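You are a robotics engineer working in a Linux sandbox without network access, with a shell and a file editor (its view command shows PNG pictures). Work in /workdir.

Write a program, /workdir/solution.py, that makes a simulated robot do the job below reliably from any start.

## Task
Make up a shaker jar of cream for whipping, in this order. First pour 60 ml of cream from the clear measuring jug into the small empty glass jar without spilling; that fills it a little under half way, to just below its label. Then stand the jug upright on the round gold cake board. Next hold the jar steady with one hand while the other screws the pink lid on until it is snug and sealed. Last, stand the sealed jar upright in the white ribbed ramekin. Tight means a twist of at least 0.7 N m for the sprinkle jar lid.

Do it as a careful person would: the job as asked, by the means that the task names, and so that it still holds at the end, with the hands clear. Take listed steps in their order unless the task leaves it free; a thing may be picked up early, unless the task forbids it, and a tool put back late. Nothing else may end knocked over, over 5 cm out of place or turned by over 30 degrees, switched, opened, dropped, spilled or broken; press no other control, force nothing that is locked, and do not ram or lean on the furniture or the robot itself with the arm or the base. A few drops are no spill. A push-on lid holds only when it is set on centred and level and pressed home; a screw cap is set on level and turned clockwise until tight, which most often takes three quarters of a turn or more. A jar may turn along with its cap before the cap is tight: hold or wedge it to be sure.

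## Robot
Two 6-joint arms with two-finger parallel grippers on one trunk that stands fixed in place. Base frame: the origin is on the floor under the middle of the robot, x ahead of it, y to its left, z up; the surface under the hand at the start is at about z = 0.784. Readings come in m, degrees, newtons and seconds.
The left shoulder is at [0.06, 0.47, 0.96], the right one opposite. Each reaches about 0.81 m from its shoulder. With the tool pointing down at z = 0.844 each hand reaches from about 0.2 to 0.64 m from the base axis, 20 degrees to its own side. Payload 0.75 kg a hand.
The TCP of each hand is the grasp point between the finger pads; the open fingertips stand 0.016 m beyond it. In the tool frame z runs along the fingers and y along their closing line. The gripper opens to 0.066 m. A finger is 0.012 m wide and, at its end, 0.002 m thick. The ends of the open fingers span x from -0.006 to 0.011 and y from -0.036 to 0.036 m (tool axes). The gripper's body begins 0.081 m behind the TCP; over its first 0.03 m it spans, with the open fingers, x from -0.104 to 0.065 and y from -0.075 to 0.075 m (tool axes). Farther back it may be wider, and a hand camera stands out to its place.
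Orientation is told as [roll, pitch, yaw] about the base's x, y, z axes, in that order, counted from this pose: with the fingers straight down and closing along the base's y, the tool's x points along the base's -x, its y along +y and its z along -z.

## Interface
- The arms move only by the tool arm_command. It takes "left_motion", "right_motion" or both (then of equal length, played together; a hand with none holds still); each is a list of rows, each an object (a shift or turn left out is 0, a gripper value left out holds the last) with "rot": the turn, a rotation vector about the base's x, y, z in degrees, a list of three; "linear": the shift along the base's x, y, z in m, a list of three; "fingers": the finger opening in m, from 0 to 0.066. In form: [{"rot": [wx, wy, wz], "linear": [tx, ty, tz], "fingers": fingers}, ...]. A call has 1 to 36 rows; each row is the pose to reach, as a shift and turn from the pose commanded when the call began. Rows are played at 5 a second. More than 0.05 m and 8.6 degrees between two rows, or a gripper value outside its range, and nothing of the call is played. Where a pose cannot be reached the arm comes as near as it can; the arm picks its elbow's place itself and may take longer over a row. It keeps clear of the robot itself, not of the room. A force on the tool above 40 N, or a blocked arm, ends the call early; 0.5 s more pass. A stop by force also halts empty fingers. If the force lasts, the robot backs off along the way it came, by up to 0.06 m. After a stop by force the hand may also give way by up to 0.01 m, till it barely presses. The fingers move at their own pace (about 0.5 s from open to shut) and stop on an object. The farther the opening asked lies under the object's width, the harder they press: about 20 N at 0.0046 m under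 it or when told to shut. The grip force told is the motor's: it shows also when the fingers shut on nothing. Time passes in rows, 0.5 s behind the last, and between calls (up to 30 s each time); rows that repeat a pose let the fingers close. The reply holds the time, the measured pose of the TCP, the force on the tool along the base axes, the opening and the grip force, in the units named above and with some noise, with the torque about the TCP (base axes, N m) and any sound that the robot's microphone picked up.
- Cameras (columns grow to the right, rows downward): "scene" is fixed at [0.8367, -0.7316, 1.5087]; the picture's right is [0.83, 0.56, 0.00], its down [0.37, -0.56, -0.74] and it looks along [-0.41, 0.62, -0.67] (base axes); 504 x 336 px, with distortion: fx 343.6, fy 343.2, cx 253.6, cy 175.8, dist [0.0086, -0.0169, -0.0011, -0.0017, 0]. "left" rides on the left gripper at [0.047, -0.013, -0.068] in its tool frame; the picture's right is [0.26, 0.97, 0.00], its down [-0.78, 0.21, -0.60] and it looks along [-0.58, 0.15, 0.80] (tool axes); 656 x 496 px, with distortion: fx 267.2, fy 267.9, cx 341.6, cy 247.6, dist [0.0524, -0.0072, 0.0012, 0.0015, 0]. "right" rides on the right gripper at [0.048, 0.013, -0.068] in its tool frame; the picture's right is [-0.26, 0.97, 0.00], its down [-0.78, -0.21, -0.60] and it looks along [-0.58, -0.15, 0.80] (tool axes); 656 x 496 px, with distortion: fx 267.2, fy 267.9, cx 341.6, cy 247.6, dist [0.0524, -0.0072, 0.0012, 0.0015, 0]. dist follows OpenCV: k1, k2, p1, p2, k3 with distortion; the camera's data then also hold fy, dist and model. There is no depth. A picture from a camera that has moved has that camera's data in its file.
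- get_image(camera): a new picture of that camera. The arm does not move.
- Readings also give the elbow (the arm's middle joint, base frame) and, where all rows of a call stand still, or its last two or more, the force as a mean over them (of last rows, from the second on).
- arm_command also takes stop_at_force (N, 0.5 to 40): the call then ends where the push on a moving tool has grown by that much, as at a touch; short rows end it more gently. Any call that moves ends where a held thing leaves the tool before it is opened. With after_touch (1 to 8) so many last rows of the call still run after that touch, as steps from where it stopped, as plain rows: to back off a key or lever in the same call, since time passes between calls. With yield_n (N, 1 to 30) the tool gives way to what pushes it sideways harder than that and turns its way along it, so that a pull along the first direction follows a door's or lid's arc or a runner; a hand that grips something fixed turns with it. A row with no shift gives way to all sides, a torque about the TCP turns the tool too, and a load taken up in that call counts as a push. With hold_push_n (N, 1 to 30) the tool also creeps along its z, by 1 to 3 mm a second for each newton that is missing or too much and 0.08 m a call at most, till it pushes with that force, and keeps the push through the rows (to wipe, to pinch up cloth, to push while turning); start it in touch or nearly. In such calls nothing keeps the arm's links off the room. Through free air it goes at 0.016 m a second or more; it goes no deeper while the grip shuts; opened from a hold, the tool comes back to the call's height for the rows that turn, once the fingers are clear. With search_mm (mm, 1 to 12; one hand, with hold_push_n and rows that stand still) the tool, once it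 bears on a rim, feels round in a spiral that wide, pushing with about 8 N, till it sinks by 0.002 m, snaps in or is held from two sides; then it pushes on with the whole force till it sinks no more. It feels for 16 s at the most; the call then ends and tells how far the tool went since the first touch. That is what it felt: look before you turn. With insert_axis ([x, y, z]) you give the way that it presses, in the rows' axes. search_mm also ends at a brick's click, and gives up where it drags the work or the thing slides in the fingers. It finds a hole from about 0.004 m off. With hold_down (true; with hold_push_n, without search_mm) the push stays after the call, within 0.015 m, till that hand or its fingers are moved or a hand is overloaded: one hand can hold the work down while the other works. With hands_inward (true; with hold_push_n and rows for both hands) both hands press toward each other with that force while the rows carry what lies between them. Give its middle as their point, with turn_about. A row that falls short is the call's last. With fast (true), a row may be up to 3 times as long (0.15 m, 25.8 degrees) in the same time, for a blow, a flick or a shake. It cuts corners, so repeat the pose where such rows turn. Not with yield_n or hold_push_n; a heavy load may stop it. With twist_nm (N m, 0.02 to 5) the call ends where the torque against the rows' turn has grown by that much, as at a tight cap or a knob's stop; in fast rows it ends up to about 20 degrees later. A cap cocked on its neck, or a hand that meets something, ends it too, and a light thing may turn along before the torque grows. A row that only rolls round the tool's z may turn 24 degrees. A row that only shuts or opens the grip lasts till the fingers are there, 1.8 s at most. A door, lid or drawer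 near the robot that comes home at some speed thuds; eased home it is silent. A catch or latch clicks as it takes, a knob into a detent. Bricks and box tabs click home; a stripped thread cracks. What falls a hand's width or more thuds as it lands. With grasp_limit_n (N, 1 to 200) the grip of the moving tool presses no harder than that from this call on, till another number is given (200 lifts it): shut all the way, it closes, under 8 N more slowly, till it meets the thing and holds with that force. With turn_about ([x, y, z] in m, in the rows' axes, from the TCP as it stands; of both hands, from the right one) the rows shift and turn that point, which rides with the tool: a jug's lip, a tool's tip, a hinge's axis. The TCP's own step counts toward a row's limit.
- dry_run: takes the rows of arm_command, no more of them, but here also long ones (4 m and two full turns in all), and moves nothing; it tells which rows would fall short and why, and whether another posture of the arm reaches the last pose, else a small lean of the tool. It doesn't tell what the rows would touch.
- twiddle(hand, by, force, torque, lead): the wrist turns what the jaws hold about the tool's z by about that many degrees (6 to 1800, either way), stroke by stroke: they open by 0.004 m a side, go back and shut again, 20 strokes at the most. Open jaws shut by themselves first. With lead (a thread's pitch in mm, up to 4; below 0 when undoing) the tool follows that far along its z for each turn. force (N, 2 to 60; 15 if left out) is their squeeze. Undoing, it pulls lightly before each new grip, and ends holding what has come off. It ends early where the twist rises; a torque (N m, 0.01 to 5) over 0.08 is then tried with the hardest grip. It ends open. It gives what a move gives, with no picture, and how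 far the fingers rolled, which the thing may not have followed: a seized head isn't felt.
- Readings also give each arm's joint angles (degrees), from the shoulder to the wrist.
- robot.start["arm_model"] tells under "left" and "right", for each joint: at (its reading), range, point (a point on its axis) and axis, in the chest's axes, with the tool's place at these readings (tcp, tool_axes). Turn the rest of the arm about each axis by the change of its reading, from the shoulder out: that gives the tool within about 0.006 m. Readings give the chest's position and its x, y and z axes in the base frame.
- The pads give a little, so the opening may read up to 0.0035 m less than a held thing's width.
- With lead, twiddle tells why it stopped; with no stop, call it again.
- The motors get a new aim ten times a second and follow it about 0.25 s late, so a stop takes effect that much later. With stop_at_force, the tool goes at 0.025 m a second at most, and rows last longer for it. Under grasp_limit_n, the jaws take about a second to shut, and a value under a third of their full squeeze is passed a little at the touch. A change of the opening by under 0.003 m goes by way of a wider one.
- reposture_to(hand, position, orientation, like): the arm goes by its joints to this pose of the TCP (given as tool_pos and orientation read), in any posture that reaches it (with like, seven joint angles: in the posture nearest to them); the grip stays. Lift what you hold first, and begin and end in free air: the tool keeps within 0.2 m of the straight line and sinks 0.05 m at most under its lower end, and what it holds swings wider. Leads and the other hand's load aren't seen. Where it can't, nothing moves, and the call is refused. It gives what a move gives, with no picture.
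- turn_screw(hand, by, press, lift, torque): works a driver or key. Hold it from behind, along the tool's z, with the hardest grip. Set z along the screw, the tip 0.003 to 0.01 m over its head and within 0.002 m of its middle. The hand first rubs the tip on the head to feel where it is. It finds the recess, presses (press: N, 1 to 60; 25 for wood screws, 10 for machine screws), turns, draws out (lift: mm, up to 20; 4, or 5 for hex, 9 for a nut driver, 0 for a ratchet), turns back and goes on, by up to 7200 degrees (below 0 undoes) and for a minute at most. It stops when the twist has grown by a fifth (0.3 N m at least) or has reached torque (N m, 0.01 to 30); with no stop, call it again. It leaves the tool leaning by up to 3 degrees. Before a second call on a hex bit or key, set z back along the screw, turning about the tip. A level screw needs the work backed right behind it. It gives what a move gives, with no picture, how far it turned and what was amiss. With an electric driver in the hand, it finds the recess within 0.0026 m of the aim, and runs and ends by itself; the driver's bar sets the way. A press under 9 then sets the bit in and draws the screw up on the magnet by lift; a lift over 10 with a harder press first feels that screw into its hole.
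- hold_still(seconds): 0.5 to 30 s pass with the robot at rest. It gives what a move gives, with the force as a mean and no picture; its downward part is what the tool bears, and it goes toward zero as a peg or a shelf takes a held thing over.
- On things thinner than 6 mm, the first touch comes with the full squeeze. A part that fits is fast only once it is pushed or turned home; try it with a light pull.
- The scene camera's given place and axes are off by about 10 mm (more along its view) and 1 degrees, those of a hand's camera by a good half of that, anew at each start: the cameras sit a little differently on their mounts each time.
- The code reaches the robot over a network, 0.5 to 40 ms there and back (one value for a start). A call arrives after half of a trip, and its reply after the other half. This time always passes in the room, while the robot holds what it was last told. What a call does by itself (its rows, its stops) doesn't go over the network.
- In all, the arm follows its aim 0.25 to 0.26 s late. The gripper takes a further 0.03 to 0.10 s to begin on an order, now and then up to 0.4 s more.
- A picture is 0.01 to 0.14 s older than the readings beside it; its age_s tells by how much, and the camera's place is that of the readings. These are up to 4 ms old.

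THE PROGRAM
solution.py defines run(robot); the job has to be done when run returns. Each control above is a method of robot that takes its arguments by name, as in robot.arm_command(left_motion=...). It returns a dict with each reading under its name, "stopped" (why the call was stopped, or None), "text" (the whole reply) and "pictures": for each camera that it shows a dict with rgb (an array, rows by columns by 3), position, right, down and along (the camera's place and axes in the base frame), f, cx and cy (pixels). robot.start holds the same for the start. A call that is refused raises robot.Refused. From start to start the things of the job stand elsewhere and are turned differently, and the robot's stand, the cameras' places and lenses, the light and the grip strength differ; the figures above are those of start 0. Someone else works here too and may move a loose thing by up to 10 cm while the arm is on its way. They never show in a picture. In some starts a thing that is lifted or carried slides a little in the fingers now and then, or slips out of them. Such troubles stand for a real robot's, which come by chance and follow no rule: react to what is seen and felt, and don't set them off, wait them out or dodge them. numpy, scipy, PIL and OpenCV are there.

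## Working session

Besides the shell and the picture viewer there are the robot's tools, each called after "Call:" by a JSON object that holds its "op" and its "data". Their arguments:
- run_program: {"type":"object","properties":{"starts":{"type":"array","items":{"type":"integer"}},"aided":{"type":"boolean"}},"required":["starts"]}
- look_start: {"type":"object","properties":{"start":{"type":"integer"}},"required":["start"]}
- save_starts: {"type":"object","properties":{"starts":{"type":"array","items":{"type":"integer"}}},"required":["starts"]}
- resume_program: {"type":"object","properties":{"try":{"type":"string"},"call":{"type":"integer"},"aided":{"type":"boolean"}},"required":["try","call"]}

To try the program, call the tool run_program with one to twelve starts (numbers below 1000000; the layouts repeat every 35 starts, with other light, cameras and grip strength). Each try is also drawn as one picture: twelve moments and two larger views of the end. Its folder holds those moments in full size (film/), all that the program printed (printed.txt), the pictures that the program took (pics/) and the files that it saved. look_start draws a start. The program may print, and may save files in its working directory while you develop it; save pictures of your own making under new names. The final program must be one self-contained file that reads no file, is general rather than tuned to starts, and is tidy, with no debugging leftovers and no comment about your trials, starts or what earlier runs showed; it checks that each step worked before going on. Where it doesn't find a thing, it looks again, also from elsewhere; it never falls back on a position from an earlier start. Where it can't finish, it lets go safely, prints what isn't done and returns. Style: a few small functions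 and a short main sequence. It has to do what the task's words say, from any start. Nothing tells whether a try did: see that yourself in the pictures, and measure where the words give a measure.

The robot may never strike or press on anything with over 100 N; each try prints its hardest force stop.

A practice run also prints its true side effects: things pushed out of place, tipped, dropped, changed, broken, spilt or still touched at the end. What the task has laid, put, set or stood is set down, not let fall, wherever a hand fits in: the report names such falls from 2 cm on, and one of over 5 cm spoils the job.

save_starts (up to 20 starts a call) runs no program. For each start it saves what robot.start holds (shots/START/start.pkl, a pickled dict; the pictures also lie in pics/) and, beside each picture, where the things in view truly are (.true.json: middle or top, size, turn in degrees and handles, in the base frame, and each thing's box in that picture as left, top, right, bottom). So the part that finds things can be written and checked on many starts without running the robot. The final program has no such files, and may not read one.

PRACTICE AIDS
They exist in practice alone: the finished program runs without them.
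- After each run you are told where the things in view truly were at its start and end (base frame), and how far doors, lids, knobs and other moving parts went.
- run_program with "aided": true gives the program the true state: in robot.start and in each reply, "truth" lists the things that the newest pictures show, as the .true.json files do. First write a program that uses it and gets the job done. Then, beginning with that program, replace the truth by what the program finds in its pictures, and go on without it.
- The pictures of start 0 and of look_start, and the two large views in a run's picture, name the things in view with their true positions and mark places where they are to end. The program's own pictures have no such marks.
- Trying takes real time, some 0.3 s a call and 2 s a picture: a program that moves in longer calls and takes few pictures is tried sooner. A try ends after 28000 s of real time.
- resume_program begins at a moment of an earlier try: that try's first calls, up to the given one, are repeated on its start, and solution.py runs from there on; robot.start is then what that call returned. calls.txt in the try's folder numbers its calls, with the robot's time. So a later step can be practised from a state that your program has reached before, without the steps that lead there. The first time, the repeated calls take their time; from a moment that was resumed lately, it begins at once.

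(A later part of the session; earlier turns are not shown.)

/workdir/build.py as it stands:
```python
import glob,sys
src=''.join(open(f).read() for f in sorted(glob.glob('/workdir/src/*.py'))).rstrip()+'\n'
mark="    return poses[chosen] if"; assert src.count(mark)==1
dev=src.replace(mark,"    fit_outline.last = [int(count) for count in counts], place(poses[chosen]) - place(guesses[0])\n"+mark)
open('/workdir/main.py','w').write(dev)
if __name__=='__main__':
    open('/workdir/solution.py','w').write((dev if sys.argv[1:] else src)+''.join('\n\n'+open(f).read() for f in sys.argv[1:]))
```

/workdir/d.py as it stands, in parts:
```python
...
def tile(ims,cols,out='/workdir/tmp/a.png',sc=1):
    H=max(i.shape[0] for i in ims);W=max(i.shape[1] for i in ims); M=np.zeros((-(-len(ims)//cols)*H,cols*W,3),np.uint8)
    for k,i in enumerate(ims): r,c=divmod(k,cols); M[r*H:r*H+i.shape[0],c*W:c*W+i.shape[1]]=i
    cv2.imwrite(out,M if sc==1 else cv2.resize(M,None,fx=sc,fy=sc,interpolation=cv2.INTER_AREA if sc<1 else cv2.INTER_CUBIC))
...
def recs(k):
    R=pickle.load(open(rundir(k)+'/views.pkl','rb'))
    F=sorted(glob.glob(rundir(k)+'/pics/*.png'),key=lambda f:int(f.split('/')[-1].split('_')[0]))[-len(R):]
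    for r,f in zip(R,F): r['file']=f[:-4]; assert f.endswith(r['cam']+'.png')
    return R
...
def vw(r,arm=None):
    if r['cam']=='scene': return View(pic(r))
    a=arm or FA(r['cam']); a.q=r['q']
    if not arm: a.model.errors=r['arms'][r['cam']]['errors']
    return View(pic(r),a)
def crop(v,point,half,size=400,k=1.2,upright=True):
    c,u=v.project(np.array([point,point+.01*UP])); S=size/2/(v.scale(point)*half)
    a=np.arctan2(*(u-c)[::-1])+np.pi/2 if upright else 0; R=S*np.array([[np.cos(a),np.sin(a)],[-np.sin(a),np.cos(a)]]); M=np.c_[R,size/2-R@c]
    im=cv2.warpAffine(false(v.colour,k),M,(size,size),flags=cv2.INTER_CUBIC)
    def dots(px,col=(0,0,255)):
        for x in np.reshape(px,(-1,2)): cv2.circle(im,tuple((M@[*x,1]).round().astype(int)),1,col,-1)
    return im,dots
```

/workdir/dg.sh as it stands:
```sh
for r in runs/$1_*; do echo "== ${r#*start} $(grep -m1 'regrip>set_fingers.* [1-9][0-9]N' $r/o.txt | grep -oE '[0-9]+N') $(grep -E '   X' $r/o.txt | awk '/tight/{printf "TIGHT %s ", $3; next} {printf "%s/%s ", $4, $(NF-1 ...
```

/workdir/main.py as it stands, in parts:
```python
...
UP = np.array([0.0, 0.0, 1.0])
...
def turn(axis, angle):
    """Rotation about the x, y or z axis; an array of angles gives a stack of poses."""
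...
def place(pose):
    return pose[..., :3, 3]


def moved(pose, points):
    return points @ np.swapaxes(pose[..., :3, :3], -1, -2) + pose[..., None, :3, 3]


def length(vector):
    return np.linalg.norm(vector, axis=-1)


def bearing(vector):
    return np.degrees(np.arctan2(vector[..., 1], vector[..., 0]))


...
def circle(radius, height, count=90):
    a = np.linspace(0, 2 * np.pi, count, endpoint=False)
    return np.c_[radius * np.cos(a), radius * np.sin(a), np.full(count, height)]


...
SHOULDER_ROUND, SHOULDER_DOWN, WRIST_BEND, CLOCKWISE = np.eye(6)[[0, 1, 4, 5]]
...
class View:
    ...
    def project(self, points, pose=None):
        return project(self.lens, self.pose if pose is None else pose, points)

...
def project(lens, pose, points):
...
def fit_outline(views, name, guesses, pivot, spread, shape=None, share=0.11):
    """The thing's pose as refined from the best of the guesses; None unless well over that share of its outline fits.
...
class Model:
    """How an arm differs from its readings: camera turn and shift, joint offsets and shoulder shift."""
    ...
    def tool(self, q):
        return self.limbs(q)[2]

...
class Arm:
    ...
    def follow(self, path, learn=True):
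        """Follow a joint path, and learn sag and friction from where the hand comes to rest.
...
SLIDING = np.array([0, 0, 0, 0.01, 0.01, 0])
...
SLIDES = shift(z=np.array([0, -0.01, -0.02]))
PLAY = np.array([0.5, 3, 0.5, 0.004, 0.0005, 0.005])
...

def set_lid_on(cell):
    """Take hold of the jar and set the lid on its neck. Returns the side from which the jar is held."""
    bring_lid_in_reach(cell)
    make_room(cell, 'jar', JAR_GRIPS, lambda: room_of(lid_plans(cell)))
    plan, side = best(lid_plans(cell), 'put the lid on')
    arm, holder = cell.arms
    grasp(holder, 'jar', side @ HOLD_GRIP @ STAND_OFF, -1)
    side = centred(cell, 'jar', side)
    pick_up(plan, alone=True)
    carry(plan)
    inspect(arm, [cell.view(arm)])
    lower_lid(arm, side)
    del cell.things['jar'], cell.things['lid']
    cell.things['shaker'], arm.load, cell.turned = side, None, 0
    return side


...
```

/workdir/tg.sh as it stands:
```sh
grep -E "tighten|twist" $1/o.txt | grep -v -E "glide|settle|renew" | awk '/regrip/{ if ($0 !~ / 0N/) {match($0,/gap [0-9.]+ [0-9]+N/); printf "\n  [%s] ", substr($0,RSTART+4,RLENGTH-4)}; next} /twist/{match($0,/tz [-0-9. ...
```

```bash
cd /workdir && cat src/d_calib.py src/f_plan.py src/i_pour.py
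```

```text
# ---------------------------------------------------------------- calibration

class Model:
    """How an arm differs from its readings: camera turn and shift, joint offsets and shoulder shift."""

    SPREAD = np.r_[[0.25] * 3, [0.005] * 3, [0.4] * 3, [2.0] * 3, 0.003, 0.002, 0.002]

    def __init__(self, side):
        self.side, self.errors = side, np.zeros(15)

    @property
    def lens(self):
        return LENS_AT + self.errors[3:6]

    def limbs(self, q):
        return [shift(*self.errors[12:]) @ pose for pose in limbs(self.side, q + self.errors[6:12])]

    def tool(self, q):
        return self.limbs(q)[2]

    def joints(self, pose, bend):
        return inverse(self.side, shift(*-self.errors[12:]) @ pose, bend) - self.errors[6:12]

    def camera(self, q, told):
        mount = np.linalg.inv(forward(self.side, q)) @ told
        return self.tool(q) @ shift(*self.errors[3:6]) @ mount @ nudge(self.errors[:3], (0, 0, 0))


def fit_models(views, spots, sightings, noise):
    """Adjust the arm models and the things' places to sightings (view index, name, points, pixels, normals).

    Returns each thing's mean miss in pixels.
    """
    names = sorted({sighting[1] for sighting in sightings})
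    models = list({view.arm.model: None for view in views})
    counts = [len(sighting[2]) for sighting in sightings]
    shot = np.repeat([sighting[0] for sighting in sightings], counts)
    thing = np.repeat([names.index(sighting[1]) for sighting in sightings], counts)
    points, pixels, normals = (np.concatenate(column) for column in list(zip(*sightings))[2:])
    owner = np.array([models.index(view.arm.model) for view in views])
    q, told = np.array([view.q for view in views]), np.array([view.told for view in views])
    lens = np.array([view.lens for view in views])[shot].T[..., None]
    poses = told.copy()

    def misses(x):
        for i, model in enumerate(models):
            model.errors = x[15 * i:15 * i + 15] * Model.SPREAD
            poses[owner == i] = model.camera(q[owner == i], told[owner == i])
        feet = np.insert(x[15 * len(models):].reshape(-1, 2), 2, TABLE, 1)
        shown = project(lens, poses[shot], (points + feet[thing])[:, None])[:, 0]
        miss = np.sum((shown - pixels) * normals, 1) / noise
        return np.r_[tempered(miss), x[:15 * len(models)]]

    guess = np.concatenate([model.errors / Model.SPREAD for model in models] + [spots[name] for name in names])
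    x = least_squares(misses, guess, x_scale='jac', ftol=1e-4, max_nfev=15).x
    miss = np.abs(misses(x)[:len(thing)]) * noise
    spots.update(zip(names, x[15 * len(models):].reshape(-1, 2)))
    for view, pose in zip(views, poses):
        view.pose = pose
    return {name: miss[thing == i].mean() for i, name in enumerate(names)}


def calibrate(views, spots):
    """Find the arms' errors from many views: first by the things' middles, then by their outlines."""
    for span, noise in ((0.11, 5.0), (0.03, 3.0)):
        middles = []
        for (i, view), name in itertools.product(enumerate(views), ('board', 'lid', 'jug')):
            spot = search([view], name, spots[name], span)
            if spot is not None:
                middle = np.tile(KINDS[name].height * UP, (2, 1))
                middles.append((i, name, middle, view.project(moved(on_table(spot), middle)), np.eye(2)))
        fit_models(views, spots, middles, noise)
    spots['jar'] = search(views, 'jar')
    for reach, noise in ((5, 2.0), (3, 1.0), (2, 0.7)):
        edges = [(i, name, *outline(view, KINDS[name], on_table(spots[name]), reach))
                 for i, view in enumerate(views) for name in ('board', 'lid', 'jug', 'jar') if spots[name] is not None]
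        miss = fit_models(views, spots, edges, noise)
    return miss


# ---------------------------------------------------------------- planning

HAND_BALLS = np.array([(0.051, 0.009, -0.08, 0.014), (0.051, -0.009, -0.08, 0.014), (-0.087, 0, -0.114, 0.03),
                       (-0.005, 0, -0.125, 0.036), (0, 0, -0.165, 0.036), (0, 0, -0.2, 0.04)]
                      + [(0, y, -0.09, 0.022) for y in (-0.058, -0.03, 0, 0.03, 0.058)])
FINGER_BALLS = np.array([(0.0025, 0.001, 0.01, 0.007), (0.002, 0.003, -0.004, 0.01), (0.009, 0.009, -0.022, 0.011),
                         (-0.007, 0.009, -0.022, 0.011), (0.017, 0.014, -0.044, 0.013), (-0.017, 0.014, -0.044, 0.013)])
LOAD_BALLS = {'lid': np.array([(0, 0, 0.016, 0.023)]),
              **dict.fromkeys(('jar', 'shaker'), np.array([(0, 0, 0.021, 0.027), (0, 0, 0.065, 0.027)])),
              'jug': np.array([(0, 0, 0.06, 0.056), (0, 0, 0.11, 0.06), (0.094, 0, 0.036, 0.012)]
                              + [(*point, 0.018) for point in circle(0.037, 0.016, 10)])}
PLATFORM_FRONT, PLATFORM_TOP = 0.185, 0.838
AMPLE, ENOUGH = 0.02, 0.006


def balls_at(poses, balls):
    centres = moved(poses, balls[:, :3])
    return np.concatenate([centres, np.broadcast_to(balls[:, 3:], centres.shape[:-1] + (1,))], -1)


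def arm_balls(arm, q, gap):
    """Balls (x, y, z, radius) that cover the forearm and the hand."""
    _, wrist, tool = arm.model.limbs(q)
    finger = FINGER_BALLS + (0, gap / 2, 0, 0)
    forearm = np.array([(0, 0, -back, 0.036) for back in np.arange(0.055, FOREARM, 0.06)])
    hand = np.r_[HAND_BALLS, finger, finger * (1, -1, 1, 1)]
    return np.concatenate([balls_at(tool, hand), balls_at(wrist, forearm)], -2)


def all_balls(arm, q=None):
    """The balls of the arm and its load as it stands, or over all the postures q."""
    q = arm.q if q is None else np.asarray(q)
    balls = [arm_balls(arm, q, arm.gap)]
    if arm.load:
        balls.append(balls_at(arm.model.tool(q) @ np.linalg.inv(arm.grip), LOAD_BALLS[arm.load]))
    return np.concatenate(balls, -2).reshape(-1, 4)


def clearance(balls, posts, others):
    """The least distance from each set of balls to the posts, the robot's own stand and the other balls."""
    def outside(across, above):
        return np.where(np.minimum(across, above) > 0, np.hypot(across, above), np.maximum(across, above))

    flat = balls.reshape(-1, 4)
    posts = np.r_[posts, [(*shoulder[:2], 0.075, 0.22) for shoulder in SHOULDER.values()]]
    gaps = [outside(cdist(flat[:, :2], posts[:, :2]) - posts[:, 2], flat[:, 2:3] - TABLE - posts[:, 3]).min(1),
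            outside(flat[:, 0] - PLATFORM_FRONT, flat[:, 2] - PLATFORM_TOP),
            np.where(flat[:, 2] - flat[:, 3] < TABLE - 0.007, 0, np.inf)]
    if len(others):
        gaps.append((cdist(flat[:, :3], others[:, :3]) - others[:, 3]).min(1) - 0.015)
    return (np.min(gaps, 0) - flat[:, 3]).reshape(balls.shape[:-1]).min(-1)


def raised(arm, q, part=1.0):
    """The posture with the arm swung up about its shoulder, that part of the way to above all things."""
    tool = place(arm.model.tool(q)) - SHOULDER[arm.side]
    out = np.maximum(length(tool[..., :2]) * np.cos(np.radians(bearing(tool) - q[..., 0])), 0.2)
    angle = np.clip(np.degrees((TABLE + 0.27 - SHOULDER[arm.side][2] - tool[..., 2]) / out), 0, 55)
    return q - np.multiply.outer(angle * part, SHOULDER_DOWN)


def rate(arm, ways, bend, posts, gap=OPEN, others=(), load=None, swung=True):
    """Room to spare, up to AMPLE, on each of many ways of tool poses; below zero where a way is barred.

    A degree from a joint's limit counts as a millimetre, and near a shunned posture there is only just enough.
    If swung, the arm swings down to a way's first pose. The load is given by its balls in the tool's axes.
    """
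    q = arm.model.joints(ways, bend)
    spare = np.minimum(np.minimum(q - JOINT_LOW, JOINT_HIGH - q).min(-1), bend * q[..., 4] - 8).min(-1)
    passable = (np.abs(np.diff(q, axis=1)) < 100).all((1, 2))
    room = np.where(passable & (spare > 0), np.minimum(spare / 1000, AMPLE), -1.0)
    for posture in arm.shunned:
        room[(np.abs(q - posture).max(2).min(1) < 10) & (room > ENOUGH)] = 1.05 * ENOUGH
    fit = np.flatnonzero(room > 0)
    for some in np.array_split(fit, len(fit) // 200 + 1) if len(fit) else ():
        swing = [raised(arm, q[some, :1], part) for part in (0.15, 0.35, 0.6, 1) if swung]
        postures = np.concatenate([q[some], *swing], 1)
        balls = arm_balls(arm, postures, gap)
        if load is not None:
            balls = np.concatenate([balls, balls_at(arm.model.tool(postures), load)], -2)
        room[some] = np.minimum(room[some], clearance(balls, posts, others).min(1))
    return room


def sees(tools, point, screens=()):
    """For each tool pose, whether its camera sees the point past the open fingers and past the balls in screens."""
    ray = moved(np.linalg.inv(tools), point[None])[:, 0] - LENS_AT
    ahead, upward, aside = ray @ (-0.59, 0, 0.81), ray @ (0.81, 0, 0.59), np.abs(ray[:, 1])
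    shown = (aside < 0.95 * ahead) & (np.abs(upward) < 0.8 * ahead - 0.2 * aside)
    for to_finger in (0.018, 0.044):
        reach = to_finger / (aside + 1e-9)
        x, _, z = (LENS_AT + ray * reach[:, None]).T
        shown &= (reach > 1) | (z > 0.018) | (np.abs(x - 0.001) > 0.017 - 0.36 * z)
    if len(screens):
        way, balls = moved(tools, LENS_AT[None])[:, 0] - point, screens[:, :3] - point
        along = np.clip(way @ balls.T / length(way)[:, None] ** 2, 0, 1)
        shown &= (length(along[..., None] * way[:, None] - balls) > screens[:, 3]).all(1)
    return shown


def free_way(arm, q):
    """The postures by way of which the arm gets from above its place to above the posture q, or None."""
    here, there = raised(arm, arm.q), raised(arm, q)
    folded = [np.r_[posture[0], PARKED[1:3], posture[3:]] for posture in (here, there)]
    aside = [np.r_[-25 * JOINT_SIGNS[arm.side][0], posture[1:]] for posture in folded]
    choices = [[there], [*folded, there], [PARKED, there], [folded[0], *aside, folded[1], there]]
    posts, others = arm.cell.posts(), all_balls(arm.cell.other(arm))

    def room(stops):
        postures = np.concatenate([np.linspace(a, b, 15)[1:] for a, b in zip([here] + stops, stops)])
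        return min(clearance(arm_balls(arm, postures, arm.gap), posts, others).min(), AMPLE)

    stops = max(choices, key=room)
    return stops if room(stops) > min(0, room([here]) - 0.005) else None


def travel(arm, q):
    """Bring the hand to the posture q through the air above all things. It may turn over, so it must hold no cream."""
    stops = free_way(arm, q) if arm.load in (None, 'lid') else None
    if stops is None:
        raise Trouble(f'no free way for the {arm.side} arm')
    if length(raised(arm, arm.q) - arm.q) > 3:
        arm.swing(raised(arm, arm.q))
    for stop in stops:
        arm.jump(stop)
    if length(stops[-1] - q) > 0:
        arm.swing(q)


def park(arm):
    if np.abs(arm.q - PARKED).max() > 5:
        travel(arm, PARKED)


# ---------------------------------------------------------------- pouring

LIP = np.array([-0.0705, 0, 0.145])
LEVELS, FILL_LEVEL = np.arange(JAR_FLOOR, 0.04, 0.00025), JAR_FLOOR + PORTION / JAR_AREA
READY_TILT, BRINK_TILT, LAST_TILT = 54, 61, 77


def pouring(jar, heading, tilt, extra=0.0):
    """The jug's pose when it is tilted toward the heading.

    Its lip nears the jar's mouth as the tilt grows. While it is nearly upright, it is higher by extra.
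    """
    back = np.interp(tilt, (0, 45, BRINK_TILT), (0.045, 0.012, 0.001))
    height = np.interp(tilt, (0, 30, READY_TILT, BRINK_TILT), (0.172 + extra, 0.165 + 0.7 * extra, 0.155, 0.109))
    lip = shift(*place(jar)) @ turn('z', heading) @ shift(-back, 0, height)
    return lip @ turn('y', tilt) @ turn('z', 180) @ shift(*-LIP)


def level_lookouts(eye, jar):
    """Tool poses that put the camera level with the cream in the filled jar."""
    distance, dip, yaw = np.array([*itertools.product((0.15, 0.18, 0.22), (30, 42, 18, 50), range(0, 360, 10))]).T
    lens = shift(*place(jar)) @ turn('z', yaw) @ shift(-distance, 0, FILL_LEVEL + 0.001)
    return lens @ pointing(dip) @ shift(*-eye.model.lens)


def pour_plans(cell):
    """Ways to bring the jug to the jar, each with the left arm's postures for watching the jug and the level."""
    jar, eye = cell.things['jar'], cell.left
    ways = pouring(jar, np.arange(0, 360, 10)[:, None], np.array([0, 20, 40, READY_TILT, BRINK_TILT, LAST_TILT]))
    ways = ways[load_room(cell, 'jug', ways, ['jar']).min(1) > 0.01]
    for plan in plans(cell, 'jug', [cell.right], HANDLE_GRIPS, ways):
        heading = bearing(-plan.goal[:2, 0])
        sweep, ready = pouring(jar, heading, np.arange(0, 80, 11)), pouring(jar, heading, READY_TILT)
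        others = np.concatenate([swept(plan.arm, sweep @ plan.grip, plan.bend), *balls_at(sweep, LOAD_BALLS['jug'])])
        points = np.array([place(jar) + 0.075 * UP, *moved(ready, np.array([(-0.05, 0, 0.05), (0, 0, 0)]))])
        screens = swept(plan.arm, ready @ plan.grip, plan.bend, bare=True)
        high = choose_lookout(eye, lookouts(points[:2].mean(0), (62, 50)), points, others, screens)
        low = choose_lookout(eye, level_lookouts(eye, jar), moved(jar, circle(0.02, 0.02, 4)), others, screens)
        if high is not None and low is not None:
            yield plan, high, low


def jar_wall(cell, wait):
    """A row of colours for each of the LEVELS, from a new picture that shows the jar in place.

    Each row is taken where the top of that much cream would show: on the far wall or, above the lens, the near one.
    """
    view = cell.view(cell.left, wait)
    jar, lens = confirm(cell, 'jar', view), place(view.pose)
    angles = np.linspace(-58, 58, 41)
    sides = turn('z', bearing(jar - lens) + np.where(jar[2] + LEVELS[:, None] < lens[2], angles, 180 - angles))
    wall = jar + place(sides @ shift(JAR_BORE)) + LEVELS[:, None, None] * UP
    return cv2.blur(np.nan_to_num(sample(view.colour, view.project(wall))), (5, 1))


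def cream_level(wall, before, was_empty):
    """The height up to which the wall looks like the cream at its foot, or has come to shine like its surface.

    The streaks above the cream are too faint and too narrow to count.
    """
    changed = ramp(np.abs((wall - before) / (0.2, 0.035, 0.05)).max(2), 0.4, 1)
    light, (_, red, yellow) = wall[..., 0] / (wall[0, :, 0] + 1e-6), cv2.split(wall - wall[0])
    alike = ramp(light, 0.65, 0.85) * ramp(np.maximum(np.abs(red), yellow / 2), 0.04, 0.02)
    covered = np.maximum(alike * changed if was_empty else alike, ramp(light, 1.2, 1.35) * changed)
    return LEVELS[np.argmax(np.cumsum(covered.mean(1) - 0.6))]


def jug_tilt(arm):
    return np.degrees(np.arccos(min(arm.model.tool(arm.aim)[2, :3] @ arm.grip[2, :3], 1)))


def tilt_jug(arm, pose_at, tilt, step=1.5):
    first = jug_tilt(arm)
    arm.trace(pose_at(np.linspace(first, tilt, int(abs(tilt - first) / step) + 2)[1:]) @ arm.grip)


def fill(cell, pose_at):
    """Tilt the jug on, the slower the fuller the jar, and back in time. Near the end, let each gush run out first."""
    arm, rise, before = cell.right, 0, jar_wall(cell, 0.5)
    level_on = partial(cream_level, before=before, was_empty=cell.level < JAR_FLOOR + 0.002)
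    cell.level = level_on(before)
    try:
        while cell.level < FILL_LEVEL - 0.001 and (tilt := jug_tilt(arm)) < LAST_TILT - 3:
            step = 3.5 if tilt < BRINK_TILT - 1 else 0.5 if cell.level < 0.012 else 0.35 if cell.level < 0.027 else 0.15
            gushing = rise > 0.0008 and cell.level + 3 * rise > FILL_LEVEL
            if not gushing:
                tilt_jug(arm, pose_at, tilt + step, step=0.8)
            rise = level_on(jar_wall(cell, wait=float(gushing))) - cell.level
            cell.level += rise
    finally:
        tilt_jug(arm, pose_at, min(jug_tilt(arm), BRINK_TILT), step=4)
        cell.call('hold_still', seconds=2)
    cell.level = level_on(jar_wall(cell, 0.5))


def jug_room(cell):
    """The room there is to pour or, wherever the jar stands, to take the jug in a way that suits pouring."""
    handy = abs(wrap(bearing(cell.things['jug'][:2, 0]) - handy_turn(cell.spot('jug')))) < 60
    return max(take_room(cell.right, 'jug', HANDLE_GRIPS[0], -1)[1][0] * handy, room_of(pour_plans(cell)))


def arrange(cell):
    """See that the jug, the lid and the jar stand where the hands can work with them."""
    make_room(cell, 'jug', JUG_GRIPS, partial(jug_room, cell))
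    bring_lid_in_reach(cell)
    make_room(cell, 'jar', JAR_GRIPS, lambda: (room := lid_room(cell)) and min(room, room_of(pour_plans(cell))))
    if not any(pour_plans(cell)):
        make_room(cell, 'jug', JUG_GRIPS, lambda: room_of(pour_plans(cell)))


def pour_cream(cell):
    arm, eye = cell.right, cell.left
    if not (arm.load == 'jug' and abs(arm.grip[2, 2]) < 0.5 and any(pour_plans(cell))):
        arrange(cell)
    plan, high, low = best(pour_plans(cell), 'pour')
    pose_at = partial(pouring, cell.things['jar'], bearing(-plan.goal[:2, 0]))

    def check():
        view = cell.view(eye)
        confirm(cell, 'jar', view)
        if not inspect(arm, [view]):
            raise Trouble('the jug has shifted in the hand')

    if not arm.load:
        pick_up(plan)
    travel(eye, high)
    confirm(cell, 'jar', cell.view(eye))
    carry(plan)
    check()
    try:
        tilt_jug(arm, pose_at, READY_TILT)
        arm.settle()
        check()
        come_down(eye, low, 'jar', eye)
        eye.settle()
        fill(cell, pose_at)
    except Trouble:
        pose_at = partial(pose_at, extra=0.08)  # the jar may be anywhere below
        raise
    finally:
        if arm.grips('jug'):
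            tilt_jug(arm, pose_at, 0)


def park_jug(cell):
    stand(cell, 'jug', JUG_GRIPS, 'board')
```

```bash
cd /workdir && cat > t60.py <<'E'
from d import *
from multiprocessing import Pool
def one(k):
    out=[]
    try: R=recs(k[5:])
    except Exception as e: return out
    for r in R:
        if r['tag'].split('>')[-1]=='set_lid_on' and r['arms']['left']['load']=='lid' and 'lid' in r['truth']:
            v=vw(r); a=r['arms']['left']; p=a['pose']@np.linalg.inv(a['grip'])
            lid=fit_outline([v],'lid',p@SLIDES,a['pose'],PLAY)
            if lid is None: continue
            jar=r['things']['jar']; t=r['truth']; true=np.subtract(t['lid'][:3],t['jar'][:3])-(0,0,.0075-.0465)
            e=[]; ax=turn('z',bearing(place(v.pose)-place(jar)))[:3,:3]
            for sp in (None,SLIDING,np.array([0,0,0,.01,.01,.002]),np.array([0,0,0,.01,.01,.006])):
                j=jar if sp is None else fit_outline([v],'jar',jar,jar,sp)
                e.append(np.full(3,np.nan) if j is None else ((place(lid)-place(j))-true)@ax*1000)
            im,dots=crop(v,place(jar)+.0755*UP,.06,300,upright=False)
            if j is not None: dots(v.project(moved(j,circle(.0204,.0755,30))))
            out.append((k[5:],np.array(e),fit_outline.last[0],im))
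    return out
O=sum(Pool(2).map(one,sorted(glob.glob('runs/03[0-57]_*')),1),[])
for k,e,c,_ in O: print(k,*e.round(1),c)
E=np.array([o[1] for o in O]); print(np.nanmean(E,0),np.nanstd(E,0),sep='\n')
tile([o[3] for o in O[-15:]],5)
E
python t60.py
```

```text
030_start13 [-0.2  0.7  0.8] [0.3 0.5 0.8] [0.2 0.4 0.2] [-0.4  0.4 -2.6] [40, 39]
030_start18 [0.1 0.2 2.6] [ 1.1 -0.4  2.6] [ 0.7 -0.3  0.6] [ 0.1 -0.3 -2.9] [45, 47]
030_start19 [-0.5 -0.8 -0.1] [ 0.8 -0.6 -0.1] [ 0.6 -0.6 -0.8] [-0.2 -0.6 -4.5] [37, 28]
030_start25 [-0.  -0.6 -0.5] [ 0.4  0.  -0.5] [ 0.3 -0.  -0.9] [-0.  -0.1 -2.8] [40, 39]
030_start30 [-0.2 -1.7  0.9] [ 0.2 -0.9  0.9] [-0.  -0.9 -0.2] [-0.6 -0.9 -3.3] [43, 43]
030_start4 [-2.7 -0.5  1.4] [-0.1  0.4  1.4] [-0.3  0.4  0.5] [-1.2  0.3 -3.7] [37, 31]
030_start7 [0.3 0.6 0.6] [ 0.8 -0.   0.6] [ 0.6 -0.  -0.8] [ 0.3  0.  -2.5] [44, 45]
031_start10 [-1.  -0.7  2. ] [ 0.7 -1.   2. ] [ 0.3 -0.9  0.9] [-0.6 -1.  -2.4] [43, 34]
031_start12 [ 0.1 -0.8 -0.1] [ 0.1  0.1 -0.1] [-0.1  0.1 -1.1] [-0.7 -0.  -3.3] [42, 42]
031_start14 [ 0.3 -0.1  0.7] [0.2 0.8 0.7] [0.1 0.8 0.3] [-0.2  0.9 -1.7] [31, 30]
031_start15 [ 0.5 -0.3  2. ] [1.7 0.4 2. ] [1.6 0.4 1.3] [ 1.   0.4 -1.8] [36, 33]
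031_start39 [-2.3 -0.3  0.6] [-0.6 -0.4  0.6] [-0.7 -0.4 -0.1] [-1.5 -0.3 -3.6] [42, 32]
031_start5 [0.7 0.7 2. ] [0.4 0.1 2. ] [0.2 0.1 0.6] [-0.4  0.2 -3.3] [41, 43]
031_start9 [-0.2  0.9  2.7] [ 0.7 -0.1  2.7] [ 0.6 -0.   2.3] [ 0.2 -0.1 -1. ] [24, 25]
032_start17 [ 1.  -0.2  2. ] [ 0.7 -0.6  2. ] [ 0.5 -0.6  0.8] [-0.1 -0.6 -2.8] [41, 41]
032_start20 [ 0.5 -0.1 -0.9] [-0.1  0.1 -0.9] [-0.2  0.1 -1.5] [-0.5  0.1 -3.2] [43, 40]
032_start21 [ 1.  -0.3  0.4] [0.6 0.4 0.4] [ 0.5  0.4 -0.2] [ 0.2  0.3 -2.3] [37, 38]
032_start23 [-2.5  0.3  3.8] [0.7 0.5 3.8] [0.5 0.4 3. ] [-0.6  0.3 -2.1] [34, 27]
032_start24 [-0.6 -0.4  3.3] [0.5 0.5 3.3] [0.2 0.5 1.6] [-0.5  0.5 -1.3] [49, 49]
032_start26 [ 0.4 -1.1  0.6] [ 0.4 -1.5  0.6] [ 0.2 -1.5 -0.4] [-0.3 -1.5 -3.6] [44, 45]
032_start28 [1.2 0.6 2. ] [1.2 0.6 2. ] [1.  0.6 0.9] [ 0.4  0.5 -2.1] [41, 41]
032_start53 [ 0.9 -0.1  1.6] [ 1.3 -0.4  1.6] [ 1.1 -0.4  0.5] [ 0.7 -0.3 -2.6] [43, 44]
035_start29 [-0.1 -1.1 -0.4] [ 0.4  0.2 -0.4] [ 0.3  0.2 -0.9] [-0.1  0.  -2.6] [38, 37]
035_start31 [-1.1  2.6  3.2] [-0.8  1.3  3.2] [-1.1  1.3  2. ] [-0.5  0.8 -1. ] [45, 38]
035_start32 [-0.2 -0.6 -0. ] [-0.4 -0.2 -0. ] [-0.5 -0.1 -0.9] [-1.  -0.1 -2.9] [48, 48]
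035_start33 [0.4 1.2 2.7] [1.1 0.2 2.7] [0.8 0.2 1.6] [-0.6  0.1 -3.3] [39, 39]
035_start36 [1.  0.3 0.4] [0.6 0.7 0.4] [ 0.5  0.7 -0.2] [-0.2  0.6 -3.1] [34, 34]
035_start37 [-0.4  0.5  2.7] [ 0.7 -0.1  2.7] [ 0.3 -0.   1.4] [-0.6  0.2 -2.6] [45, 39]
035_start38 [-2.8 -0.4  2.9] [ 1.  -0.3  2.9] [ 0.7 -0.2  1.8] [-0.4 -0.3 -2.9] [42, 39]
035_start51 [-0.9  0.8  1.9] [1.  0.6 1.9] [0.9 0.6 1.2] [ 0.3  0.7 -1.8] [43, 34]
037_start112 [-0.4 -0.2  0.4] [ 0.5 -0.2  0.4] [ 0.3 -0.2 -0.3] [-0.2 -0.2 -2.3] [48, 47]
037_start115 [-0.5  1.3  1.5] [1.2 0.3 1.5] [0.1 1.  1.2] [0.7 0.4 0. ] [39, 37]
037_start127 [-0.9  0.7  2.6] [0.9 0.4 2.6] [0.7 0.4 1.7] [ 0.3  0.4 -0.8] [41, 35]
[[-0.277  0.035  1.395]
 [ 0.556  0.045  1.395]
 [ 0.338  0.068  0.486]
 [-0.222  0.024 -2.503]]
[[1.053 0.828 1.241]
 [0.533 0.563 1.241]
 [0.52  0.57  1.093]
 [0.531 0.514 0.94 ]]
```

```bash
cd /workdir && cat > t61.py <<'E'
from d import *
import re
for k in sorted(glob.glob('runs/03[0-57]_*')):
    try: F=pickle.load(open(k+'/follow.pkl','rb')); R=pickle.load(open(k+'/views.pkl','rb'))
    except Exception: continue
    L={int(l.split()[0]):l for l in open(k+'/o.txt') if l[:1].isdigit()}
    m=Model('left'); m.errors=R[-1]['arms']['left']['errors']; out=[]; aim=None
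    def land(q):
        s=np.linspace(-3,5,801); p=place(m.tool(q+np.outer(s,SHOULDER_DOWN))); return p[np.abs(p[:,2]-zr).argmin()]
    def true(n):
        t={}
        for i in range(n+1):
            for nm,x,y,z in re.findall(r' (jar|lid)\((-?\d+),(-?\d+),(-?\d+)',L.get(i,'')): t[nm]=np.array([x,y,z],int)
        return t['lid']-t['jar'] if len(t)==2 else None
    for f in F:
        if 'lower_lid' in f['tag']:
            if f['tag'].endswith('glide'): aim=f['path'][-1]; zr=place(m.tool(aim))[2]-.008
            if f['tag'].endswith(('glide','settle')): out.append(f"{length((land(f['q'])-land(aim))[:2])*1000:.1f}")
            else: out.append(f"| {length((place(m.tool(f['q']))-land(aim))[:2])*1000:.1f} {true(f['n'])}")
    if out: print(k[5:],*out)
E
python t61.py; grep -E "TRIAL|RESULT" runs/039_start115/o.txt | grep RESULT
```

```text
032_start17 1.2 0.3 | 0.9 [ 0  1 46]
032_start20 1.9 0.7 1.1 0.7 0.3 | 1.3 [-1  1 52] | 0.8 [ 1  1 54] | 0.2 [ 0  0 53] | 0.7 [ 0  1 52]
032_start21 0.9 0.4 0.6 0.2 0.6 | 1.6 [-1  3 54] | 0.9 [-1  1 53] | 1.6 [-1  1 50]
032_start23 0.6 1.3 0.2 1.5 0.2 | 0.1 [ 1 -1 54] | 0.2 [-1 -1 53] | 0.5 [-1 -1 50] | 1.2 [ 1  0 46]
032_start24 1.4 0.9 0.6 0.2 1.0 | 2.3 [ 2 -1 54] | 0.8 [ 0  0 50] | 2.1 [ 0 -1 51] | 1.3 [ 1  0 50]
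032_start26 0.8 0.3 1.0 0.8 0.4 | 0.7 [ 1  1 54] | 0.2 [ 1  0 51] | 0.7 [ 0  1 45]
032_start28 0.4 | 1.0 [ 0  1 46]
032_start53 1.4 1.3 1.0 1.1 0.7 | 0.4 [ 1  1 46]
035_start29 1.1 0.7 1.5 1.2 0.2 | 1.5 [-1  0 47]
035_start31 1.1 1.6 0.8 0.3 0.1 | 0.5 [-2 -1 54] | 0.3 [-2 -1 54] | 2.0 [-2 -2 54] | 1.0 [-1  0 51]
035_start32 0.9 1.2 1.4 0.6 0.8 | 0.6 [ 0  1 46]
035_start33 1.5 1.9 0.3 | 2.8 [-2  3 53] | 3.7 [-1  3 53] | 4.3 [ 0  2 53] | 3.7 [-1  1 49]
035_start36 0.8 0.4 1.4 0.9 0.3 | 1.0 [-1  1 49]
035_start37 0.4 0.5 0.2 0.3 0.3 | 0.0 [ 1  0 46]
035_start38 1.0 0.7 0.9 0.3 | 0.8 [ 0 -3 54] | 1.3 [ 0 -3 54] | 1.4 [ 1 -3 54] | 0.7 [-1 -2 51]
035_start51 0.4 0.2 | 0.7 [ 1 -1 54] | 0.5 [-1  1 51] | 0.8 [-1  0 51] | 0.7 [ 1  0 45]
037_start112 0.5 0.6 0.3 0.4 0.4 | 0.6 [ 0  0 46]
037_start115 0.7 1.3 0.2 0.1 | 0.7 [-1 -1 54] | 2.0 [ 0 -2 54] | 1.1 [-2 -1 51] | 0.6 [-3 -1 49]
037_start127 2.4 0.4 1.0 0.2 0.2 | 1.1 [ 1 -1 54] | 0.7 [-1 -1 52] | 0.5 [ 0  0 49] | 1.6 [ 0  0 51]
RESULT _tilt (0, 0) [ 0. -1. 46.] 1 1
RESULT _spin (0, 0) [ 0. -1. 46.] 1 1
RESULT _tilt (0, 0.003) [-1.  0. 45.] 1 1
RESULT _spin (0, 0.003) [ 0.  2. 46.] 2 2
RESULT _tilt (0.003, 0) [ 0.  2. 52.] 3 2
RESULT _spin (0.003, 0) [ 0.  3. 46.] 4 4
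RESULT _tilt (0, -0.003) [ 2.  3. 54.] 4 0
RESULT _spin (0, -0.003) [ 1.  3. 49.] 1 3
RESULT _tilt (-0.003, 0) [ 0.  2. 53.] 3 0
RESULT _spin (-0.003, 0) [ 1.  2. 50.] 1 1
RESULT _tilt (0, 0.005) [-1.  6. 54.] 2 1
RESULT _spin (0, 0.005) [-3.  4. 54.] 1 1
RESULT _tilt (0, -0.005) [ 5.  5. 55.] 1 1
RESULT _spin (0, -0.005) [ 6.  7. 54.] 0 1
```

View /workdir/tmp/a.png

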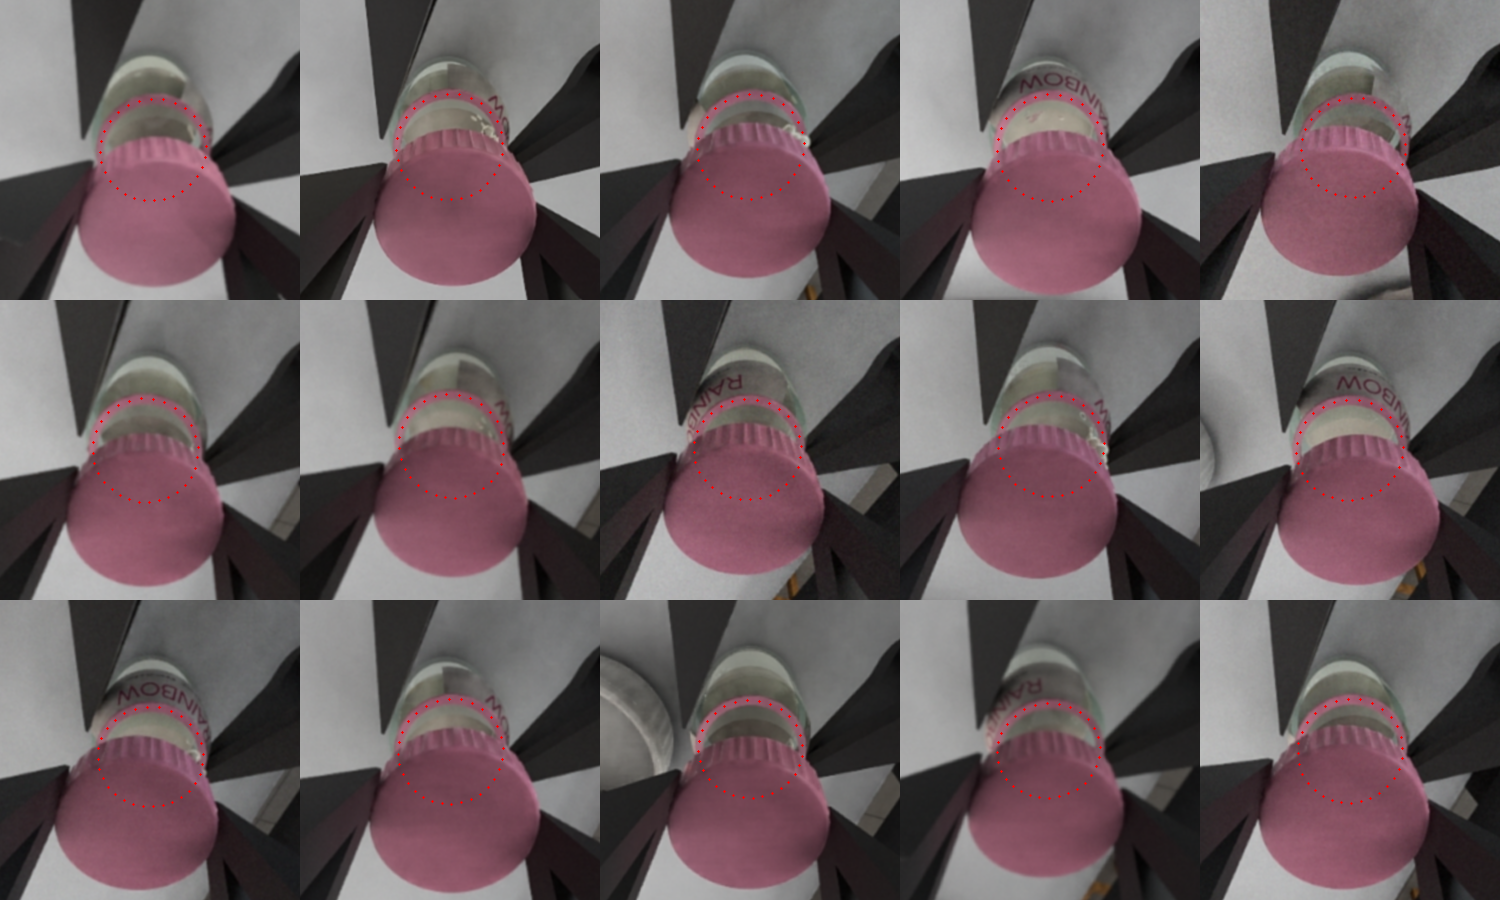

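```bash
cd /workdir && ls runs/036_start115; cat runs/036_start115/printed.txt; for f in runs/036_start115/*.json runs/036_start115/*.txt; do echo $f; done; tail -5 runs/036_start115/calls.txt; bash dg.sh 037; bash tg.sh runs/037_start115; bash tg.sh runs/037_start112;  bash tg.sh runs/035_start29; bash tg.sh runs/035_start31
```

```text
calls.txt
film
film.png
pics
printed.txt
solution.py
Done: about 59 ml of cream, sealed with 0.80 N m.
runs/036_start115/*.json
runs/036_start115/calls.txt
runs/036_start115/printed.txt
654 860.8 s get_image
655 862.9 s reposture_to
656 863.9 s hold_still
657 863.9 s get_image
658 866.3 s reposture_to
== 112 25N 0/0 80/0 160/0 239/0 273/0 286/0 TIGHT 0.87 286/0  LEV 35.5 35.8 36.8 36.8  n27
      1 the jar is not where it was @ pour_cream>come_down>glance>confirm
      1 the jar is not where it was @ pour_cream>confirm
== 115 24N 0/3 80/1 160/1 239/1 259/1 270/0 270/1 270/0 TIGHT 0.76 270/0 270/0 270/0 270/0 270/0 270/0 TIGHT 0.79 270/0  LEV 35.3 36.0 36.5 37.0  n28
      1 the jar is not where it was @ pour_cream>arrange>make_room>transfer>pick_up>grasp>come_down>glance>confirm
      1 the lid does not get tight @ screw_lid
== 127 33N 0/2 79/1 159/1 238/1 258/0 TIGHT 0.87 270/0  LEV 34.8 36.0 37.3 37.8  n28
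T0.15 T0.07 T0.06 T-0.41 
  [42.4 24N] 1/86t1/44 62/85t0/43 71//39 72/84t0/36 67/83t0/32 72/82t0/28 55/77t0/24 52/73t0/20 11// 
  [42.6 24N] 1//20 56/72t0/19 69/68t0/15 76/64t0/11 54/60t0/7 60/56t0/3 74/54t0/0 75/53t0/0 23//0 
  [42.9 24N] -3/53t0/0 66/52t0/-1 42/52t0/ 33// 38// 44// 62// 74// 35/52t0/-1 
  [42.8 24N] 2/51t0/-2 56/50t0/-3 73/47t1/-6 59/43t0/-10 61/39t0/-14 66//-15 35// 16//-14 -9/39t0/-14 T-0.30 
  [42.8 24N] 2// 54/36t0/-17 63/34t0/-19 65// 71/32t0/-21 64/28t0/-25 49/24t0/-29 70/21t0/-33 33/20t0/ 
  [42.0 24N] 0/20t0/-33 46/18t0/-35 60/15t0/-38 57/11t0/-42 72/8t0/-46 79/6t0/-48 79/4t0/-49 56/-1t0/-54 24/-1t1/-54 
  [42.8 25N] 5/-1t0/ 68/-2t0/-55 73/-3t0/-56 45/-4t0/-57 28/-3t0/-57 37// 48// 57/-4t0/-57 18/-3t0/-56 
  [42.6 24N] -1/-3t0/-56 68/-5t0/-58 35/-10t0/-63 66/-13t0/-66 65/-17t0/-70 62/-21t0/-74 77/-24t0/-77 61/-29t0/-82 26/-29t0/-82 
T0.03 T0.07 T0.08 T-0.41 
  [42.6 25N] -3// 54//3 55//1 65//-1 67//-4 66//-7 71/-156t0/-9 69/-157t0/-11 23// 
  [42.6 25N] -5//-11 57/-158t0/-11 64//-12 78/-160t0/-14 87/-162t0/-16 37/-162t0/-16 
T0.13 T0.08 T0.02 T-0.39 
  [42.2 33N] 4/-122t0/-1 50/-123t0/-3 65//-6 71//-10 98/-123t0/-13 62/-123t0/-13 
T0.11 T0.13 T0.05 T-0.48 
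  [42.0 33N] -5/-144t1/65 47//63 65//59 72//56 71//51 81/-147t1/48 95/-148t1/46 45/-149t1/46 
```

```bash
cd /workdir && for r in runs/*/o.txt; do d=$(dirname $r); echo "${d#*start} $(grep -E ' r .*gap (4[4-9]|5[0-5])\.[0-9] [1-9][0-9]N' $r | grep -oE '[0-9]+N' | sort | uniq -c | sort -rn | head -1 | awk '{print $2}') L$(grep -E ' l .*gap (4[0-9]|5[0-5])\.[0-9] [1-9][0-9]N' $r | grep -oE '[0-9]+N' | sort | uniq -c | sort -rn | head -1 | awk '{print $2}')"; done | grep N | sort -un | tr '\n' ';'; echo; for k in 028 029 030 031 032 035; do bash dg.sh $k | grep == | sed 's/LEV.*//'; done
```

```text
0 20N L;2  L33N;4 32N L33N;5 29N L29N;6  L23N;7 23N L23N;8 33N L33N;9 33N L33N;10 32N L33N;11  L31N;12  L32N;13 22N L22N;14 33N L33N;15 33N L33N;17 33N L33N;18  L23N;19 26N L26N;20 33N L33N;21 21N L21N;22 33N L33N;23 24N L23N;24 33N L33N;25 26N L26N;26 32N L33N;27 29N L29N;28 33N L33N;29 33N L33N;30 23N L23N;31 33N L33N;32 33N L33N;33 33N L33N;34  L33N;36 24N L23N;37 23N L23N;38 33N L33N;39 33N L33N;51 34N L33N;53 33N L33N;112 25N L25N;115 24N L24N;127 33N L33N;
== 0 20N 1/17 78/0 157/1 236/1 314/1 0/d15 0/d11 0/d12 0/d6 0.003/d15 0/d0 0.003/d18 -0.012/d-20 0.012/d13  
== 27 29N 2/23 81/21 148/0 227/0 307/0 26/1 0/d11 0/d8 0/d14 0/d6 0.003/d7 0/d2 0.003/d9 -0.012/d-18 0.012/d26  
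== 0 19N 0/1 2/21 79/19 159/0 334/180 334/180  
== 11 31N 0/0 0/0 1/0 1/1 -1/1 -1/1 78/1 158/1 238/1 260/1 271/0 271/0 271/1 271/0 TIGHT 0.8 271/1 271/0 F[14.5,/d-3 271/0 F[-10.9,/d5 270/0 F[-11.1,/d3  
== 27 29N 0/1 1/1 -2/0 -2/0 -6/22 73/20 143/0 140/3 221/0 301/1 21/1 40/0 53/0 TIGHT 0.92 54/1 54/0 F[-2.0,/d9  
== 12   
== 13 22N 0/1 79/0 159/0 238/0 316/0 324/1 326/1 326/0 333/0 333/0 332/0 TIGHT 0.73 333/1  
== 18 23N 0/2 80/2 160/1 239/1 260/0  
== 19 26N 0/1 79/0 158/0 237/0 259/0 270/0 270/0 270/0 TIGHT 0.82 270/0  
== 25 26N 0/0 80/0 158/0 238/0 258/0 TIGHT 0.9 270/1  
== 30 23N 0/2 80/1 159/1 240/1 257/0 270/0 TIGHT 0.84 271/0  
== 4 33N 0/0 78/1 157/1 237/1 257/0 263/0 TIGHT 0.85 270/0  
== 7 23N 0/29 77/23 160/4 240/0 319/0 38/1 118/0 137/0 150/0 150/0 150/1 TIGHT 0.83 150/0  
== 10 33N 0/0 79/0 159/0 238/0 256/1 TIGHT 0.91 270/1  
== 12 32N 0/25 78/23 157/19 240/1 319/0 39/0 118/0 139/0 150/0 TIGHT 0.87 150/0  
== 14 34N 0/21 80/19 160/19 241/0 320/1 39/1 119/1 140/0 TIGHT 0.87 150/0  
== 15 33N 0/1 79/0 159/0 238/0 257/0 271/0 TIGHT 0.87 270/0  
== 39 33N 0/0 79/1 159/1 239/1 258/1 270/0 TIGHT 0.91 271/0  
== 5 29N 0/11 78/0 158/0 237/1 316/1 332/0 -13/0 TIGHT 0.91 -12/0  
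== 53   
== 9 33N 0/1 79/0 159/1 238/1 259/0 TIGHT 0.89 270/0  
== 17 32N 0/1 79/0 158/0 238/0 257/0 TIGHT 0.98 271/0  
== 20 33N 0/0 79/0 159/0 237/0 259/0 TIGHT 0.95 271/1  
== 21 21N 0/0 80/0 159/0 238/0 260/1 271/0 270/0 270/0 TIGHT 0.84 270/0  
== 23 23N 0/0 79/1 159/1 238/1 317/1 333/0 TIGHT 0.87 -11/0  
== 24 33N 0/1 79/1 159/1 238/0 257/0 TIGHT 0.92 270/0  
== 26 33N 0/2 79/1 159/1 238/1 258/2 270/0 TIGHT 0.88 271/0  
== 28 33N 0/1 79/1 158/1 236/1 258/1 270/0 TIGHT 0.92 270/0  
== 53 33N 0/1 78/1 158/0 237/0 258/0 TIGHT 0.98 271/0  
== 29 32N 0/1 81/0 160/0 240/0 259/0 TIGHT 0.98 270/0  
== 31 33N 0/1 80/1 158/1 236/1 256/0 TIGHT 0.95 270/1  
== 32 33N 0/1 79/0 159/0 238/0 257/1 TIGHT 0.88 270/1  
== 33 33N 0/1 79/1 160/1 239/0 261/0 TIGHT 0.88 270/1  
== 36 23N 0/1 79/1 159/1 238/1 258/1 TIGHT 0.91 270/0  
== 37 23N 0/1 80/1 159/1 239/1 256/0 TIGHT 0.9 270/1  
== 38 33N 0/1 81/1 160/1 240/0 256/1 TIGHT 1.16 270/0  
== 51 33N 0/1 81/0 159/0 238/0 257/1 TIGHT 1.03 270/1  
```

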